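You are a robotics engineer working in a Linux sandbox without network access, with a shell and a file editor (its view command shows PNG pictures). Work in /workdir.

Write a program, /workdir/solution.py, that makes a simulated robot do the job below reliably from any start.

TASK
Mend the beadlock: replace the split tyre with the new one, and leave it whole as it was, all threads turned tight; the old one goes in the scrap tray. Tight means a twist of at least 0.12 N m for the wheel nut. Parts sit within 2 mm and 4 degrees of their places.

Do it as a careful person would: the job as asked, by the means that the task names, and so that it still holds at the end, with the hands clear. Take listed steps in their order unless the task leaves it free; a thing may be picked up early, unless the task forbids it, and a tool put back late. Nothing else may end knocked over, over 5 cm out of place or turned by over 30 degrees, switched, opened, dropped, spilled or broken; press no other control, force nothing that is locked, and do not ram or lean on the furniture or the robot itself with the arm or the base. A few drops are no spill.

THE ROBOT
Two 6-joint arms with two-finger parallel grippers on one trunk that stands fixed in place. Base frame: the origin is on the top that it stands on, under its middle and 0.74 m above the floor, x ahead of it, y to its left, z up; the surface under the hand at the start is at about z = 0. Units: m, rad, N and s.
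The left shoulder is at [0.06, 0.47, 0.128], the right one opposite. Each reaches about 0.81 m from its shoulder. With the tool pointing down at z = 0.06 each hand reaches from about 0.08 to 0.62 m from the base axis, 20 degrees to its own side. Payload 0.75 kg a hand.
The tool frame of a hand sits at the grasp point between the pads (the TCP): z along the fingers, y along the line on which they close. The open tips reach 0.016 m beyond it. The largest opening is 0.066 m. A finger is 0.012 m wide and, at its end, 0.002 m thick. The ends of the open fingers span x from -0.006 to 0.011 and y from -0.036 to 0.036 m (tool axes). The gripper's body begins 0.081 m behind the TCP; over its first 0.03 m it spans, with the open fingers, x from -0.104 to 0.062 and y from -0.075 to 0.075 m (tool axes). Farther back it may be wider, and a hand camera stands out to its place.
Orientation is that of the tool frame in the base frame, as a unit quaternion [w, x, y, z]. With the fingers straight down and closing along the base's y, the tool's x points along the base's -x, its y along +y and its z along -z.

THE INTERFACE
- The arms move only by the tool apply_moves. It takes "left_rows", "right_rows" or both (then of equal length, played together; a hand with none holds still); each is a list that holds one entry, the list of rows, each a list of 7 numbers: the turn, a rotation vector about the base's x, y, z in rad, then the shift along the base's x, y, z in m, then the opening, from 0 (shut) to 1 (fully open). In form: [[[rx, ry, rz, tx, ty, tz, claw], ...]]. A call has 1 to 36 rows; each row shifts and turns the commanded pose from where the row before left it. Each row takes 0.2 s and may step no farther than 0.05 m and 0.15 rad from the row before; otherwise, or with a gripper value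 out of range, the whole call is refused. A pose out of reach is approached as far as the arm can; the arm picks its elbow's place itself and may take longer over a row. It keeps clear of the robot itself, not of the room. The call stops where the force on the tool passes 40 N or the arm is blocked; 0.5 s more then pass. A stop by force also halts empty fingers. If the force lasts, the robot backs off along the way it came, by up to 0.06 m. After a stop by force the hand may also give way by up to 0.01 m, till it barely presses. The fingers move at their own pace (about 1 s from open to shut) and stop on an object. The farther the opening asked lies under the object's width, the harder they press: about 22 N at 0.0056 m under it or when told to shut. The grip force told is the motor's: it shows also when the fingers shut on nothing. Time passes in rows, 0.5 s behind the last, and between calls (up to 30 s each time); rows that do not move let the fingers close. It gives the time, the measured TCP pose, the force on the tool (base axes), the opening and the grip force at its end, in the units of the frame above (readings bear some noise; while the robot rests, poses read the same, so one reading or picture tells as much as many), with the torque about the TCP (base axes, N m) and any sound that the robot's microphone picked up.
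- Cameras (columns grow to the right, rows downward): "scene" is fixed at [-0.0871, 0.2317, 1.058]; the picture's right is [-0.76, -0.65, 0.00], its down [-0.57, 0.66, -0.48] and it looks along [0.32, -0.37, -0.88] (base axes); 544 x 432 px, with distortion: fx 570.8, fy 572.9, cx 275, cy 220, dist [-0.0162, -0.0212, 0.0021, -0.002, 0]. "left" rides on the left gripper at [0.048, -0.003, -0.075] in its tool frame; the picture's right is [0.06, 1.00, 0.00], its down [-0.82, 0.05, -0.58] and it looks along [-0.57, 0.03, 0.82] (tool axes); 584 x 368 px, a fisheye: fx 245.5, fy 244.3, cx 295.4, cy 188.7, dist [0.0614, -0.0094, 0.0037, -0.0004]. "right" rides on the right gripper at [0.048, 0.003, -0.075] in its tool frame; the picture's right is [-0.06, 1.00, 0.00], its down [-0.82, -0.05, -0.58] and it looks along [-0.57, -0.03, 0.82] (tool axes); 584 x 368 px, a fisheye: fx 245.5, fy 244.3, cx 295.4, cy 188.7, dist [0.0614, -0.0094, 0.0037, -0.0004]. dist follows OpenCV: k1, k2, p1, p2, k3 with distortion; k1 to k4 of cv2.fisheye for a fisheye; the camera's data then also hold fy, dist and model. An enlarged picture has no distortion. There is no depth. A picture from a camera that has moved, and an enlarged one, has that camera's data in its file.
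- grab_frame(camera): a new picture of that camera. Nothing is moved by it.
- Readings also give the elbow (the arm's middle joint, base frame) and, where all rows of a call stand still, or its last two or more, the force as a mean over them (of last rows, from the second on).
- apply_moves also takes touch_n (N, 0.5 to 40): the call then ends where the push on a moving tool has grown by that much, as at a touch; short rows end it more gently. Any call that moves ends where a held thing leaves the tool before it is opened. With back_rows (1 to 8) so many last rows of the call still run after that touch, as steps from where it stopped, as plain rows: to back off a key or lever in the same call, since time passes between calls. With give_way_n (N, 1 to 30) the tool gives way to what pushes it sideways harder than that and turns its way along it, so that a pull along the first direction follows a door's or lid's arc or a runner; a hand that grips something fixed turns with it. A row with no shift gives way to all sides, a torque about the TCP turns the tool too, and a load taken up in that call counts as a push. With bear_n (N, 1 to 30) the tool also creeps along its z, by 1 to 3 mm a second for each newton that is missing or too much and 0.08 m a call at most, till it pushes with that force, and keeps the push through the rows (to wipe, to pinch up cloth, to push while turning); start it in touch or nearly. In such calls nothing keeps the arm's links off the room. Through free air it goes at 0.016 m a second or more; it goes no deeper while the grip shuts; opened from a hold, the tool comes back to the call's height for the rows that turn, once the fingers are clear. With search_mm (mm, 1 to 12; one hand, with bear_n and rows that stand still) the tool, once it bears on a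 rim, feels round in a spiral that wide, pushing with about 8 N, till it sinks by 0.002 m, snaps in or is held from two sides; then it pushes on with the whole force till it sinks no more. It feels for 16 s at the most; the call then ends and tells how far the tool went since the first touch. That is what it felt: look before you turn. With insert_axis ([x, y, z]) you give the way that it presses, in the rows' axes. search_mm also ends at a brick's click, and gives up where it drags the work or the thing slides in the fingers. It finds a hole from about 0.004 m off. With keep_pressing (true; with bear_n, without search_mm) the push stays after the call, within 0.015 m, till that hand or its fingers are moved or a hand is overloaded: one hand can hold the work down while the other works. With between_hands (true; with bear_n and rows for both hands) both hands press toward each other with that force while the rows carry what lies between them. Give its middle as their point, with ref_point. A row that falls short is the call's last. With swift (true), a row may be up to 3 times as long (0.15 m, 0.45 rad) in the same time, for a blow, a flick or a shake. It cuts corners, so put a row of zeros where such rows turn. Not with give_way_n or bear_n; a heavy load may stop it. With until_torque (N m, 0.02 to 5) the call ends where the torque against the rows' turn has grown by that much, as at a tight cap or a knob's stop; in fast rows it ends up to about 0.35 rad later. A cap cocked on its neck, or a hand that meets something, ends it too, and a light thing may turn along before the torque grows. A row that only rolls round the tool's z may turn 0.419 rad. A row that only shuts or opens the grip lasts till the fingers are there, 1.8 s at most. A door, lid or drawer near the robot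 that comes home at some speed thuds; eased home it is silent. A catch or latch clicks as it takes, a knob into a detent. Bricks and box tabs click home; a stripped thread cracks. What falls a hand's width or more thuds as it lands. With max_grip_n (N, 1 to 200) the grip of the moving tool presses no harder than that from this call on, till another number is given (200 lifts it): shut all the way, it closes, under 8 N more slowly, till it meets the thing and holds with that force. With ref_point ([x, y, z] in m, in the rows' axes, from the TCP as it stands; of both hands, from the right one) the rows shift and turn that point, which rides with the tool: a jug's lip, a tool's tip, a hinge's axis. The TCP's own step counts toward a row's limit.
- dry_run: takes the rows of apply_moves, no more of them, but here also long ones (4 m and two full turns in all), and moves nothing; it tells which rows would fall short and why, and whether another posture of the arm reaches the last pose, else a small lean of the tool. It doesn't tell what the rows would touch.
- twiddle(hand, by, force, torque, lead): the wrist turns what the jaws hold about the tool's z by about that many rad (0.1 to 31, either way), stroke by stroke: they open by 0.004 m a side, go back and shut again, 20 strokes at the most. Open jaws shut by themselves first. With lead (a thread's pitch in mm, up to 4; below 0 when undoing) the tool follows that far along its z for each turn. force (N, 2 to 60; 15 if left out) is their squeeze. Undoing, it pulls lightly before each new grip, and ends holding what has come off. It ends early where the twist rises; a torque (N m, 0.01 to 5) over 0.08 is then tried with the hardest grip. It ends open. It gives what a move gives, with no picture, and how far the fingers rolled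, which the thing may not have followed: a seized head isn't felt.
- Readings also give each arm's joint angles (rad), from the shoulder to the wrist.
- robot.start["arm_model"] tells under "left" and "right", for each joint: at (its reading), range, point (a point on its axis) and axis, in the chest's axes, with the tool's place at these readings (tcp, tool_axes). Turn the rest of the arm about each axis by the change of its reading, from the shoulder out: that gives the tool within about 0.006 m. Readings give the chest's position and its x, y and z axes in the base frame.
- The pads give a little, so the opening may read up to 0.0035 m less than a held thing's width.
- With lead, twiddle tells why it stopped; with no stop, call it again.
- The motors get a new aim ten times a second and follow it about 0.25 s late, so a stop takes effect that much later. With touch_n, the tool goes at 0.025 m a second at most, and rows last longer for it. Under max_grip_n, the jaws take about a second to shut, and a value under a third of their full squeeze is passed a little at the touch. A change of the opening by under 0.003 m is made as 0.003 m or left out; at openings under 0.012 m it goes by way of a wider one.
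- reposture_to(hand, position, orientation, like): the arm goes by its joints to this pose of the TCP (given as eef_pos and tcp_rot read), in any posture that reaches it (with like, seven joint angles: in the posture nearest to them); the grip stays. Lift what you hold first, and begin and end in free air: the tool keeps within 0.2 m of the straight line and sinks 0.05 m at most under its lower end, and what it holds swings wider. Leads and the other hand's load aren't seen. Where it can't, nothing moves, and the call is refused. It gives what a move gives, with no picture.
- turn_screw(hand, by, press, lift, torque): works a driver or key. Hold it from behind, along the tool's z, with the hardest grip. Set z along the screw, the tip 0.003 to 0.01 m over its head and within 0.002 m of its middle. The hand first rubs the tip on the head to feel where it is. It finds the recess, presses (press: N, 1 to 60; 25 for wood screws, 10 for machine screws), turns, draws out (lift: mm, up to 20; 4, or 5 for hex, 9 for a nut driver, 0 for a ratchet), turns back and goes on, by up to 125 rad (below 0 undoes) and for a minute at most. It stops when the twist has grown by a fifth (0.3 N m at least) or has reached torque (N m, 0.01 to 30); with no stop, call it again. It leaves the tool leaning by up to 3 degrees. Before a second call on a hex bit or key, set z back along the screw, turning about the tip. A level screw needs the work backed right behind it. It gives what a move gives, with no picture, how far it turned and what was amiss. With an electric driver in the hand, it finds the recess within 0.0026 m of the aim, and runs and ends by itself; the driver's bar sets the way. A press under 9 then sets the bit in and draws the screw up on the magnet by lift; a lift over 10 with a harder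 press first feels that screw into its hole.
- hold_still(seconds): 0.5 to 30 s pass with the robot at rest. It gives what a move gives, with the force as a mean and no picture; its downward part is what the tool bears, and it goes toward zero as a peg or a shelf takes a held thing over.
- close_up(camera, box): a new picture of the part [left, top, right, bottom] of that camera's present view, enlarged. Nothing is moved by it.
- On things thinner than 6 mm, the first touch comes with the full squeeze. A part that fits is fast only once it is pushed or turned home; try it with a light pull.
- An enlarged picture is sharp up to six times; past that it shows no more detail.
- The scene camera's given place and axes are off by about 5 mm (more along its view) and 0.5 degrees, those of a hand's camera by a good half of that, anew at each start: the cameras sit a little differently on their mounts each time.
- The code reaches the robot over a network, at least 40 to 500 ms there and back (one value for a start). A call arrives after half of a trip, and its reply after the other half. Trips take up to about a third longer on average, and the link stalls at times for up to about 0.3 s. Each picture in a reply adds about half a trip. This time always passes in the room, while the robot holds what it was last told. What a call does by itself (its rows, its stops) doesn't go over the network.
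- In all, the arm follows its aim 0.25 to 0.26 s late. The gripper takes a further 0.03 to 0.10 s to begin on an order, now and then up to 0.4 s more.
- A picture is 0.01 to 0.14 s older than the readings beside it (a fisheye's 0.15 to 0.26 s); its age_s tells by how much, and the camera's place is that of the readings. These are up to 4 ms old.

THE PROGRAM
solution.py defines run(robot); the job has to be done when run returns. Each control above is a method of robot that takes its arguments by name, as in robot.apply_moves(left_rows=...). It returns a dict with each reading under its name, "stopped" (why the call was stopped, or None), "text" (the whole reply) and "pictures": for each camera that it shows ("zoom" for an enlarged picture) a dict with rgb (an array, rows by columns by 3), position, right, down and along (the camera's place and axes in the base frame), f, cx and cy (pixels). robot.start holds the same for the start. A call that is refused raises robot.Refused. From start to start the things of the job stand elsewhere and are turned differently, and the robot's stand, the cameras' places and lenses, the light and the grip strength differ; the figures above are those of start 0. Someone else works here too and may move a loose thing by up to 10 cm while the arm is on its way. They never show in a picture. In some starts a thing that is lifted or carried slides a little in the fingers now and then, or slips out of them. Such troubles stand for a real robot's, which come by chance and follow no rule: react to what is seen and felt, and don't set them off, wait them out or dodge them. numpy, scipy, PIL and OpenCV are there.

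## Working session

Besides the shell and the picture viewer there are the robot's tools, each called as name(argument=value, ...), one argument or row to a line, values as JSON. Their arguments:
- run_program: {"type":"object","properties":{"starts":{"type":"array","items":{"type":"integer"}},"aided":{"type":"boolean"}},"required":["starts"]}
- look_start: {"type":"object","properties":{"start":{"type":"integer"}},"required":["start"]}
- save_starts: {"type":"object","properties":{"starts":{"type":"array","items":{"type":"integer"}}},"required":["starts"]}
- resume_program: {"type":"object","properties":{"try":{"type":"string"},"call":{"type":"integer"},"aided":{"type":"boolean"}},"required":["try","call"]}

Start 0 reads:
time: 0.0
left_eef_pos: [0.3003, 0.47, 0.3259]
left_tcp_rot: [-0.004, -0.001, 1.0, 0.001]
left_force: [0.5, -0.5, 1.3]
left_ft_torque: [-0.03, 0.02, 0.02]
left_gripper_width: 0.066
left_grip_force: 0.0
left_joint angles: [0.002, -0.335, 0.0, 1.587, -0.002, 1.901, 0.002]
left_elbow: [0.0171, 0.47, 0.431]
right_eef_pos: [0.303, -0.2885, 0.3335]
right_tcp_rot: [-0.004, -0.002, 1.0, -0.003]
right_force: [0.1, 0.0, 0.8]
right_ft_torque: [0.03, 0.03, -0.01]
right_gripper_width: 0.066
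right_grip_force: 0.1
right_joint angles: [0.642, -0.124, 0.0, 1.353, 0.0, 1.92, 0.639]
right_elbow: [0.078, -0.4568, 0.4329]
chest position: [0.0, 0.0, 0.128]
chest axes: [[1.0, 0.0004, 0.0], [-0.0004, 1.0, 0.0], [0.0, 0.0, 1.0]]
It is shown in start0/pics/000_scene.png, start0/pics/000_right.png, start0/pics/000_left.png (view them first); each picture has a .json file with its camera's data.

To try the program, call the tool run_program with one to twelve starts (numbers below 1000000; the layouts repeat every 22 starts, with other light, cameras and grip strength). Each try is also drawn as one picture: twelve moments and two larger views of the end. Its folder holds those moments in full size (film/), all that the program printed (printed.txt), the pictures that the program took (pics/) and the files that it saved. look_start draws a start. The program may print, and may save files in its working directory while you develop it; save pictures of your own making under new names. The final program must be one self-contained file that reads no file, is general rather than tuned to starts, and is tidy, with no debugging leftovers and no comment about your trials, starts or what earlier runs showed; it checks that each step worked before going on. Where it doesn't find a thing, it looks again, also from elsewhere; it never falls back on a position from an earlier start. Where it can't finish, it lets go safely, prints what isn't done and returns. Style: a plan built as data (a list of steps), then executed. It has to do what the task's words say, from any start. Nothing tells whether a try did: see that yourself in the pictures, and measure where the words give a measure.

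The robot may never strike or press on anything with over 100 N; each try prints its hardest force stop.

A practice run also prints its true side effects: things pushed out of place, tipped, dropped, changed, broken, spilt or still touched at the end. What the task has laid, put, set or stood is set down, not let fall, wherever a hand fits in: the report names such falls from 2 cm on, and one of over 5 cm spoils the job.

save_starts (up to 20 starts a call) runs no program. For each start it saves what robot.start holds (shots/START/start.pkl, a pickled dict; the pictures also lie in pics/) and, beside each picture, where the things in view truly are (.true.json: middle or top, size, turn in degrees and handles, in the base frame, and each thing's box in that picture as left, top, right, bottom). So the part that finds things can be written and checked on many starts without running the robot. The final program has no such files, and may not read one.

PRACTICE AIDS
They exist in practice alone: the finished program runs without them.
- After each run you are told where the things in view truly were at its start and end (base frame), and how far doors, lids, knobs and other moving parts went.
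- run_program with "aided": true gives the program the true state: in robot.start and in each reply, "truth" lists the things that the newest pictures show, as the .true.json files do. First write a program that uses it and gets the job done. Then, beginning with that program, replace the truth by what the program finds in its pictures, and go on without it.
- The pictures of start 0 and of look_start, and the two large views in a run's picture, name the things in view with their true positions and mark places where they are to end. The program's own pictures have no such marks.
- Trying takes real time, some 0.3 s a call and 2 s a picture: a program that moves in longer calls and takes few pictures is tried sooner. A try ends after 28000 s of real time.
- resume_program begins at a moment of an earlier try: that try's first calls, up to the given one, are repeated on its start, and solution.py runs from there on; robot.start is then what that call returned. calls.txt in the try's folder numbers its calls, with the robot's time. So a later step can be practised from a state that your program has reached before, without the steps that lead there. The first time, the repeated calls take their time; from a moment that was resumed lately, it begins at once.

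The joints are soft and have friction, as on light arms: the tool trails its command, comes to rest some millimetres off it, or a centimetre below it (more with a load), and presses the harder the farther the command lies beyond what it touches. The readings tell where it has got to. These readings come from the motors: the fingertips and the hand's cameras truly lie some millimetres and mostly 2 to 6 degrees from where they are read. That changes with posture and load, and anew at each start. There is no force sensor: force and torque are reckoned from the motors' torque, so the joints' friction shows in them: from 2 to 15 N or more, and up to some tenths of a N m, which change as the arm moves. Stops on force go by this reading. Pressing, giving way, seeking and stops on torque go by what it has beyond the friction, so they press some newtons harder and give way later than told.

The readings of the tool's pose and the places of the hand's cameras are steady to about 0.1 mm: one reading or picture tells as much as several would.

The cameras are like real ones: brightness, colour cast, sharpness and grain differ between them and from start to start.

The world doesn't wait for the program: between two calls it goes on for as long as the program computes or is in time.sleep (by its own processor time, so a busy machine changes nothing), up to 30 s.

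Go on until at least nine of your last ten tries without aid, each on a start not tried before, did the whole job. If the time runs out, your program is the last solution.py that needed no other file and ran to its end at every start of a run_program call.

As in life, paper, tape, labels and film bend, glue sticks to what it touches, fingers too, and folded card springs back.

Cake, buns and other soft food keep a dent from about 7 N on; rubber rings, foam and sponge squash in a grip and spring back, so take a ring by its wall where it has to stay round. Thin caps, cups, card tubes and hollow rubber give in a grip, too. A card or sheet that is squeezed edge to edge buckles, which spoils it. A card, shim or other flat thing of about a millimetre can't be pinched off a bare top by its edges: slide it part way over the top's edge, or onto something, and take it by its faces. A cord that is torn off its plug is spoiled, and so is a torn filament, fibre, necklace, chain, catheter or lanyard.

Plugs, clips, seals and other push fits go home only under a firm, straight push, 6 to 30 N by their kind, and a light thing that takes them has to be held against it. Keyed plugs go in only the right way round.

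```bash
cd /workdir; ls -laR . | head -50; cat start0/pics/*.json; nproc; free -g; python3 -c "import cv2, scipy, numpy; print(cv2.__version__, scipy.__version__, numpy.__version__)"; pip list 2>/dev/null
```

```text
.:
total 16
drwxr-xr-x  4 agent agent 4096 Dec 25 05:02 .
drwxr-xr-x 22 root  root  4096 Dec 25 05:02 ..
drwxr-xr-x  2 agent agent 4096 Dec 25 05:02 pics
drwxr-xr-x  3 agent agent 4096 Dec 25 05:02 start0

./pics:
total 8
drwxr-xr-x 2 agent agent 4096 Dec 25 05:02 .
drwxr-xr-x 4 agent agent 4096 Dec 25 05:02 ..

./start0:
total 12
drwxr-xr-x 3 agent agent 4096 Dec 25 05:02 .
drwxr-xr-x 4 agent agent 4096 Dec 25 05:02 ..
drwxr-xr-x 2 agent agent 4096 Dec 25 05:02 pics

./start0/pics:
total 936
drwxr-xr-x 2 agent agent   4096 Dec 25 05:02 .
drwxr-xr-x 3 agent agent   4096 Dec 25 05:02 ..
-rw-r--r-- 1 agent agent    271 Jan  1  1970 000_left.json
-rw-r--r-- 1 agent agent 296744 Jan  1  1970 000_left.png
-rw-r--r-- 1 agent agent    277 Jan  1  1970 000_right.json
-rw-r--r-- 1 agent agent 270676 Jan  1  1970 000_right.png
-rw-r--r-- 1 agent agent    275 Jan  1  1970 000_scene.json
-rw-r--r-- 1 agent agent 361090 Jan  1  1970 000_scene.png
{"position": [0.2534, 0.465, 0.4021], "right": [-0.0625, 0.998, 0.0012], "down": [0.821, 0.0508, 0.5687], "along": [0.5675, 0.0365, -0.8226], "f": 245.5, "cx": 295.4, "cy": 188.7, "fy": 244.3, "dist": [0.0614, -0.0094, 0.0037, -0.0004], "model": "fisheye", "age_s": 0.23}{"position": [0.2555, -0.2855, 0.4092], "right": [0.0555, 0.9984, -0.0062], "down": [0.8204, -0.042, 0.5703], "along": [0.5691, -0.0368, -0.8215], "f": 245.5, "cx": 295.4, "cy": 188.7, "fy": 244.3, "dist": [0.0614, -0.0094, 0.0037, -0.0004], "model": "fisheye", "age_s": 0.169}{"position": [-0.0871, 0.2317, 1.058], "right": [-0.7571, -0.6533, 0.0], "down": [-0.572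, 0.6628, -0.4832], "along": [0.3157, -0.3659, -0.8755], "f": 570.8, "cx": 275.0, "cy": 220.0, "fy": 572.9, "dist": [-0.0162, -0.0212, 0.0021, -0.002, 0], "model": "radial", "age_s": 0.1}2
               total        used        free      shared  buff/cache   available
Mem:               3           0           3           0           0           3
Swap:              0           0           0
4.12.0 1.16.1 2.3.5
```

View /workdir/start0/pics/000_scene.png

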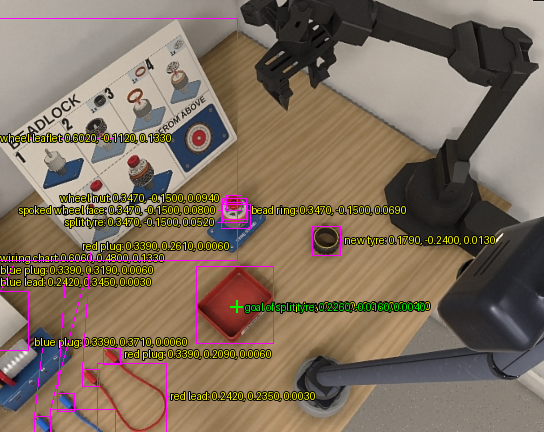

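View /workdir/start0/pics/000_right.png

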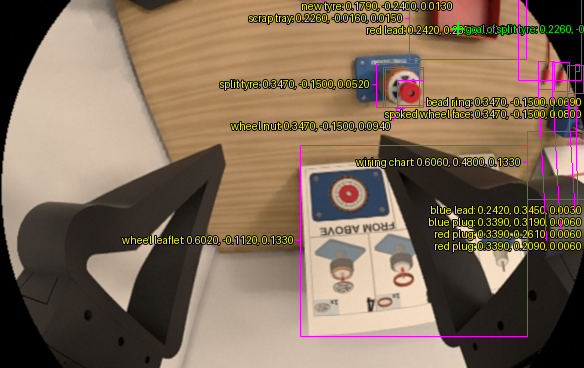

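View /workdir/start0/pics/000_left.png

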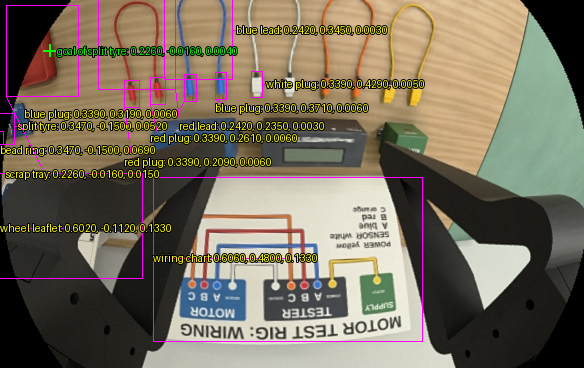

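save_starts(
  starts=[0,1,2,3,4,5,6,7,8,9,10,11,12,13,14,15,16,17,18,19],
)

```text
shots/0: start.pkl, pics/000_scene.true.json, pics/000_right.true.json, pics/000_left.true.json
shots/1: start.pkl, pics/000_scene.true.json, pics/000_right.true.json, pics/000_left.true.json
shots/2: start.pkl, pics/000_scene.true.json, pics/000_right.true.json, pics/000_left.true.json
shots/3: start.pkl, pics/000_scene.true.json, pics/000_right.true.json, pics/000_left.true.json
shots/4: start.pkl, pics/000_scene.true.json, pics/000_right.true.json, pics/000_left.true.json
shots/5: start.pkl, pics/000_scene.true.json, pics/000_right.true.json, pics/000_left.true.json
shots/6: start.pkl, pics/000_scene.true.json, pics/000_right.true.json, pics/000_left.true.json
shots/7: start.pkl, pics/000_scene.true.json, pics/000_right.true.json, pics/000_left.true.json
shots/8: start.pkl, pics/000_scene.true.json, pics/000_right.true.json, pics/000_left.true.json
shots/9: start.pkl, pics/000_scene.true.json, pics/000_right.true.json, pics/000_left.true.json
shots/10: start.pkl, pics/000_scene.true.json, pics/000_right.true.json, pics/000_left.true.json
shots/11: start.pkl, pics/000_scene.true.json, pics/000_right.true.json, pics/000_left.true.json
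shots/12: start.pkl, pics/000_scene.true.json, pics/000_right.true.json, pics/000_left.true.json
shots/13: start.pkl, pics/000_scene.true.json, pics/000_right.true.json, pics/000_left.true.json
shots/14: start.pkl, pics/000_scene.true.json, pics/000_right.true.json, pics/000_left.true.json
shots/15: start.pkl, pics/000_scene.true.json, pics/000_right.true.json, pics/000_left.true.json
shots/16: start.pkl, pics/000_scene.true.json, pics/000_right.true.json, pics/000_left.true.json
shots/17: start.pkl, pics/000_scene.true.json, pics/000_right.true.json, pics/000_left.true.json
shots/18: start.pkl, pics/000_scene.true.json, pics/000_right.true.json, pics/000_left.true.json
shots/19: start.pkl, pics/000_scene.true.json, pics/000_right.true.json, pics/000_left.true.json
```

save_starts(
  starts=[20,21],
)

```text
shots/20: start.pkl, pics/000_scene.true.json, pics/000_right.true.json, pics/000_left.true.json
shots/21: start.pkl, pics/000_scene.true.json, pics/000_right.true.json, pics/000_left.true.json
```

```bash
cd /workdir; ls -R shots/0; cat shots/0/pics/000_scene.true.json; echo; python3 -c "
import pickle
d=pickle.load(open('shots/0/start.pkl','rb'))
for k,v in d.items():
    if k=='pictures':
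        for c,p in v.items(): print(c,{a:(b if a!='rgb' else b.shape) for a,b in p.items()})
    else: print(k,':',v)
"
```

```text
shots/0:
pics
start.pkl

shots/0/pics:
000_left.json
000_left.png
000_left.true.json
000_right.json
000_right.png
000_right.true.json
000_scene.json
000_scene.png
000_scene.true.json
{"time_s": 0.0, "things": [{"name": "new tyre", "centre": [0.179, -0.24, 0.013], "size": [0.057, 0.057, 0.026], "yaw": -150.0, "tilt": 0, "foot_top_z": [0.0, 0.026], "box": [312, 226, 340, 255]}, {"name": "bead ring", "centre": [0.347, -0.15, 0.069], "size": [0.052, 0.052, 0.008], "yaw": -90.0, "tilt": 0, "foot_top_z": [0.065, 0.073], "box": [222, 202, 247, 222]}, {"name": "spoked wheel face", "centre": [0.347, -0.15, 0.08], "size": [0.049, 0.049, 0.014], "yaw": -90.0, "tilt": 0, "foot_top_z": [0.073, 0.087], "box": [222, 198, 246, 219]}, {"name": "wheel nut", "centre": [0.347, -0.15, 0.094], "size": [0.028, 0.028, 0.015], "yaw": -90.0, "tilt": 0, "foot_top_z": [0.087, 0.102], "box": [226, 195, 241, 210]}, {"name": "split tyre", "centre": [0.347, -0.15, 0.052], "size": [0.057, 0.057, 0.026], "yaw": -90.0, "tilt": 0, "foot_top_z": [0.039, 0.065], "box": [221, 204, 250, 228]}, {"name": "scrap tray", "top": [0.226, -0.016, 0.004], "size": [0.114, 0.094], "yaw": -92.0}, {"name": "white plug", "centre": [0.339, 0.429, 0.005], "size": [0.015, 0.01, 0.032], "yaw": -90.0, "tilt": 90, "foot_top_z": [0.0, 0.01]}, {"name": "blue plug", "centre": [0.339, 0.371, 0.006], "size": [0.012, 0.012, 0.036], "yaw": -90.0, "tilt": 90, "foot_top_z": [0.0, 0.012], "box": [34, 416, 51, 434]}, {"name": "blue lead", "centre": [0.242, 0.345, 0.003], "corners": [[0.191, 0.37, 0.002], [0.19, 0.32, 0.002], [0.316, 0.319, 0.006], [0.316, 0.371, 0.006]], "top_z": 0.006, "box": [50, 409, 115, 443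]}, {"name": "blue plug", "centre": [0.339, 0.319, 0.006], "size": [0.012, 0.012, 0.036], "yaw": -90.0, "tilt": 90, "foot_top_z": [0.0, 0.012], "box": [57, 393, 74, 411]}, {"name": "wiring chart", "centre": [0.606, 0.48, 0.133], "size": [0.42, 0.193, 0.265], "yaw": -90.0, "tilt": 0, "foot_top_z": [0.0, 0.265], "box": [-2, 291, 28, 350]}, {"name": "red plug", "centre": [0.339, 0.261, 0.006], "size": [0.012, 0.012, 0.036], "yaw": -90.0, "tilt": 90, "foot_top_z": [0.0, 0.012], "box": [82, 369, 99, 386]}, {"name": "red lead", "centre": [0.242, 0.235, 0.003], "corners": [[0.198, 0.266, 0.002], [0.194, 0.206, 0.002], [0.316, 0.209, 0.006], [0.316, 0.261, 0.006]], "top_z": 0.006, "box": [97, 363, 166, 432]}, {"name": "red plug", "centre": [0.339, 0.209, 0.006], "size": [0.012, 0.012, 0.036], "yaw": -90.0, "tilt": 90, "foot_top_z": [0.0, 0.012], "box": [103, 348, 120, 364]}, {"name": "wheel leaflet", "centre": [0.602, -0.112, 0.133], "size": [0.42, 0.193, 0.265], "yaw": -92.0, "tilt": 0, "foot_top_z": [0.0, 0.265], "box": [-2, 18, 237, 260]}, {"name": "scrap tray", "centre": [0.226, -0.016, 0.015], "size": [0.12, 0.1, 0.03], "yaw": -92.0, "tilt": 0, "foot_top_z": [0.0, 0.03], "box": [196, 266, 273, 343]}]}
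stopped : None
text : time: 0.0
left_eef_pos: [0.3003, 0.47, 0.3259]
left_tcp_rot: [-0.004, -0.001, 1.0, 0.001]
left_force: [0.5, -0.5, 1.3]
left_ft_torque: [-0.03, 0.02, 0.02]
left_gripper_width: 0.066
left_grip_force: 0.0
left_joint angles: [0.002, -0.335, 0.0, 1.587, -0.002, 1.901, 0.002]
left_elbow: [0.0171, 0.47, 0.431]
right_eef_pos: [0.303, -0.2885, 0.3335]
right_tcp_rot: [-0.004, -0.002, 1.0, -0.003]
right_force: [0.1, 0.0, 0.8]
right_ft_torque: [0.03, 0.03, -0.01]
right_gripper_width: 0.066
right_grip_force: 0.1
right_joint angles: [0.642, -0.124, 0.0, 1.353, 0.0, 1.92, 0.639]
right_elbow: [0.078, -0.4568, 0.4329]
chest position: [0.0, 0.0, 0.128]
chest axes: [[1.0, 0.0004, 0.0], [-0.0004, 1.0, 0.0], [0.0, 0.0, 1.0]]
time : 0.0
left_eef_pos : [0.3003, 0.47, 0.3259]
left_tcp_rot : [-0.004, -0.001, 1.0, 0.001]
left_force : [0.5, -0.5, 1.3]
left_ft_torque : [-0.03, 0.02, 0.02]
left_gripper_width : 0.066
left_grip_force : 0.0
left_joint angles : [0.002, -0.335, 0.0, 1.587, -0.002, 1.901, 0.002]
left_elbow : [0.0171, 0.47, 0.431]
right_eef_pos : [0.303, -0.2885, 0.3335]
right_tcp_rot : [-0.004, -0.002, 1.0, -0.003]
right_force : [0.1, 0.0, 0.8]
right_ft_torque : [0.03, 0.03, -0.01]
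right_gripper_width : 0.066
right_grip_force : 0.1
right_joint angles : [0.642, -0.124, 0.0, 1.353, 0.0, 1.92, 0.639]
right_elbow : [0.078, -0.4568, 0.4329]
chest position : [0.0, 0.0, 0.128]
chest axes : [[1.0, 0.0004, 0.0], [-0.0004, 1.0, 0.0], [0.0, 0.0, 1.0]]
scene {'position': array([-0.0871,  0.2317,  1.058 ]), 'right': array([-0.7571, -0.6533,  0.    ]), 'down': array([-0.572 ,  0.6628, -0.4832]), 'along': array([ 0.3157, -0.3659, -0.8755]), 'f': 570.8, 'cx': 275.0, 'cy': 220.0, 'fy': 572.9, 'dist': array([-0.0162, -0.0212,  0.0021, -0.002 ,  0.    ]), 'model': 'radial', 'age_s': 0.1, 'rgb': (432, 544, 3)}
right {'position': array([ 0.2555, -0.2855,  0.4092]), 'right': array([ 0.0555,  0.9984, -0.0062]), 'down': array([ 0.8204, -0.042 ,  0.5703]), 'along': array([ 0.5691, -0.0368, -0.8215]), 'f': 245.5, 'cx': 295.4, 'cy': 188.7, 'fy': 244.3, 'dist': array([ 0.0614, -0.0094,  0.0037, -0.0004]), 'model': 'fisheye', 'age_s': 0.169, 'rgb': (368, 584, 3)}
left {'position': array([0.2534, 0.465 , 0.4021]), 'right': array([-0.0625,  0.998 ,  0.0012]), 'down': array([0.821 , 0.0508, 0.5687]), 'along': array([ 0.5675,  0.0365, -0.8226]), 'f': 245.5, 'cx': 295.4, 'cy': 188.7, 'fy': 244.3, 'dist': array([ 0.0614, -0.0094,  0.0037, -0.0004]), 'model': 'fisheye', 'age_s': 0.23, 'rgb': (368, 584, 3)}
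arm_model : {'left': {'at': [0.00209, -0.33563, 0.0, 1.58581, -0.00157, 1.90031, 0.00209], 'range': [[-3.05433, 3.05433], [-1.81514, 1.22173], [0.0, 0.0], [0.03491, 3.10669], [-3.05433, 3.05433], [-1.8326, 2.19911], [-3.05433, 3.05433]], 'point': [[0.06, 0.47, -0.048], [0.06, 0.47, 0.0], [0.06, 0.47, 0.0], [0.0174, 0.4701, 0.3029], [0.2072, 0.4697, 0.366], [0.3021, 0.4695, 0.3975], [0.3012, 0.4697, 0.2928]], 'axis': [[0.0, 0.0, -1.0], [0.0021, 1.0, 0.0], [0.0, 0.0, 0.0], [0.0021, 1.0, 0.0], [-0.949, 0.002, -0.3153], [0.0016, 1.0, 0.0015], [0.0088, -0.0015, 1.0]], 'slides': [False, False, False, False, False, False, False], 'tcp': [0.3004, 0.4698, 0.1978], 'tool_axes': [[-1.0, -0.0013, 0.008], [-0.0013, 1.0, 0.0015], [-0.008, 0.0015, -1.0]]}, 'right': {'at': [0.64176, -0.12357, 0.0, 1.35333, 0.00035, 1.92056, 0.63792], 'range': [[-3.05433, 3.05433], [-1.81514, 1.22173], [0.0, 0.0], [0.03491, 3.10669], [-3.05433, 3.05433], [-1.8326, 2.19911], [-3.05433, 3.05433]], 'point': [[0.06, -0.47, -0.048], [0.06, -0.47, 0.0], [0.06, -0.47, 0.0], [0.0777, -0.4567, 0.3051], [0.2287, -0.3439, 0.372], [0.3042, -0.2875, 0.4054], [0.3035, -0.288, 0.3007]], 'axis': [[0.0, 0.0, 1.0], [-0.5986, 0.8011, 0.0], [0.0, 0.0, 0.0], [-0.5986, 0.8011, 0.0], [0.755, 0.5641, 0.3344], [-0.5986, 0.801, 0.0003], [-0.0072, -0.0051, -1.0]], 'slides': [False, False, False, False, False, False, False], 'tcp': [0.3029, -0.2885, 0.2057], 'tool_axes': [[-1.0, -0.003, 0.0064], [-0.003, 1.0, -0.005], [-0.0064, -0.0051, -1.0]]}}
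```

```bash
cd /workdir; mkdir -p tmp; python3 -c "
from PIL import Image, ImageDraw
for g in range(2):
    W=Image.new('RGB',(544*4,432*3))
    for i in range(12):
        s=g*12+i
        if s>21: break
        im=Image.open(f'shots/{s}/pics/000_scene.png').convert('RGB')
        ImageDraw.Draw(im).text((5,5),str(s),fill=(255,0,0),font_size=24)
        W.paste(im,((i%4)*544,(i//4)*432))
    W.save(f'tmp/scenes{g}.png')
"
```

```text
(no output)
```

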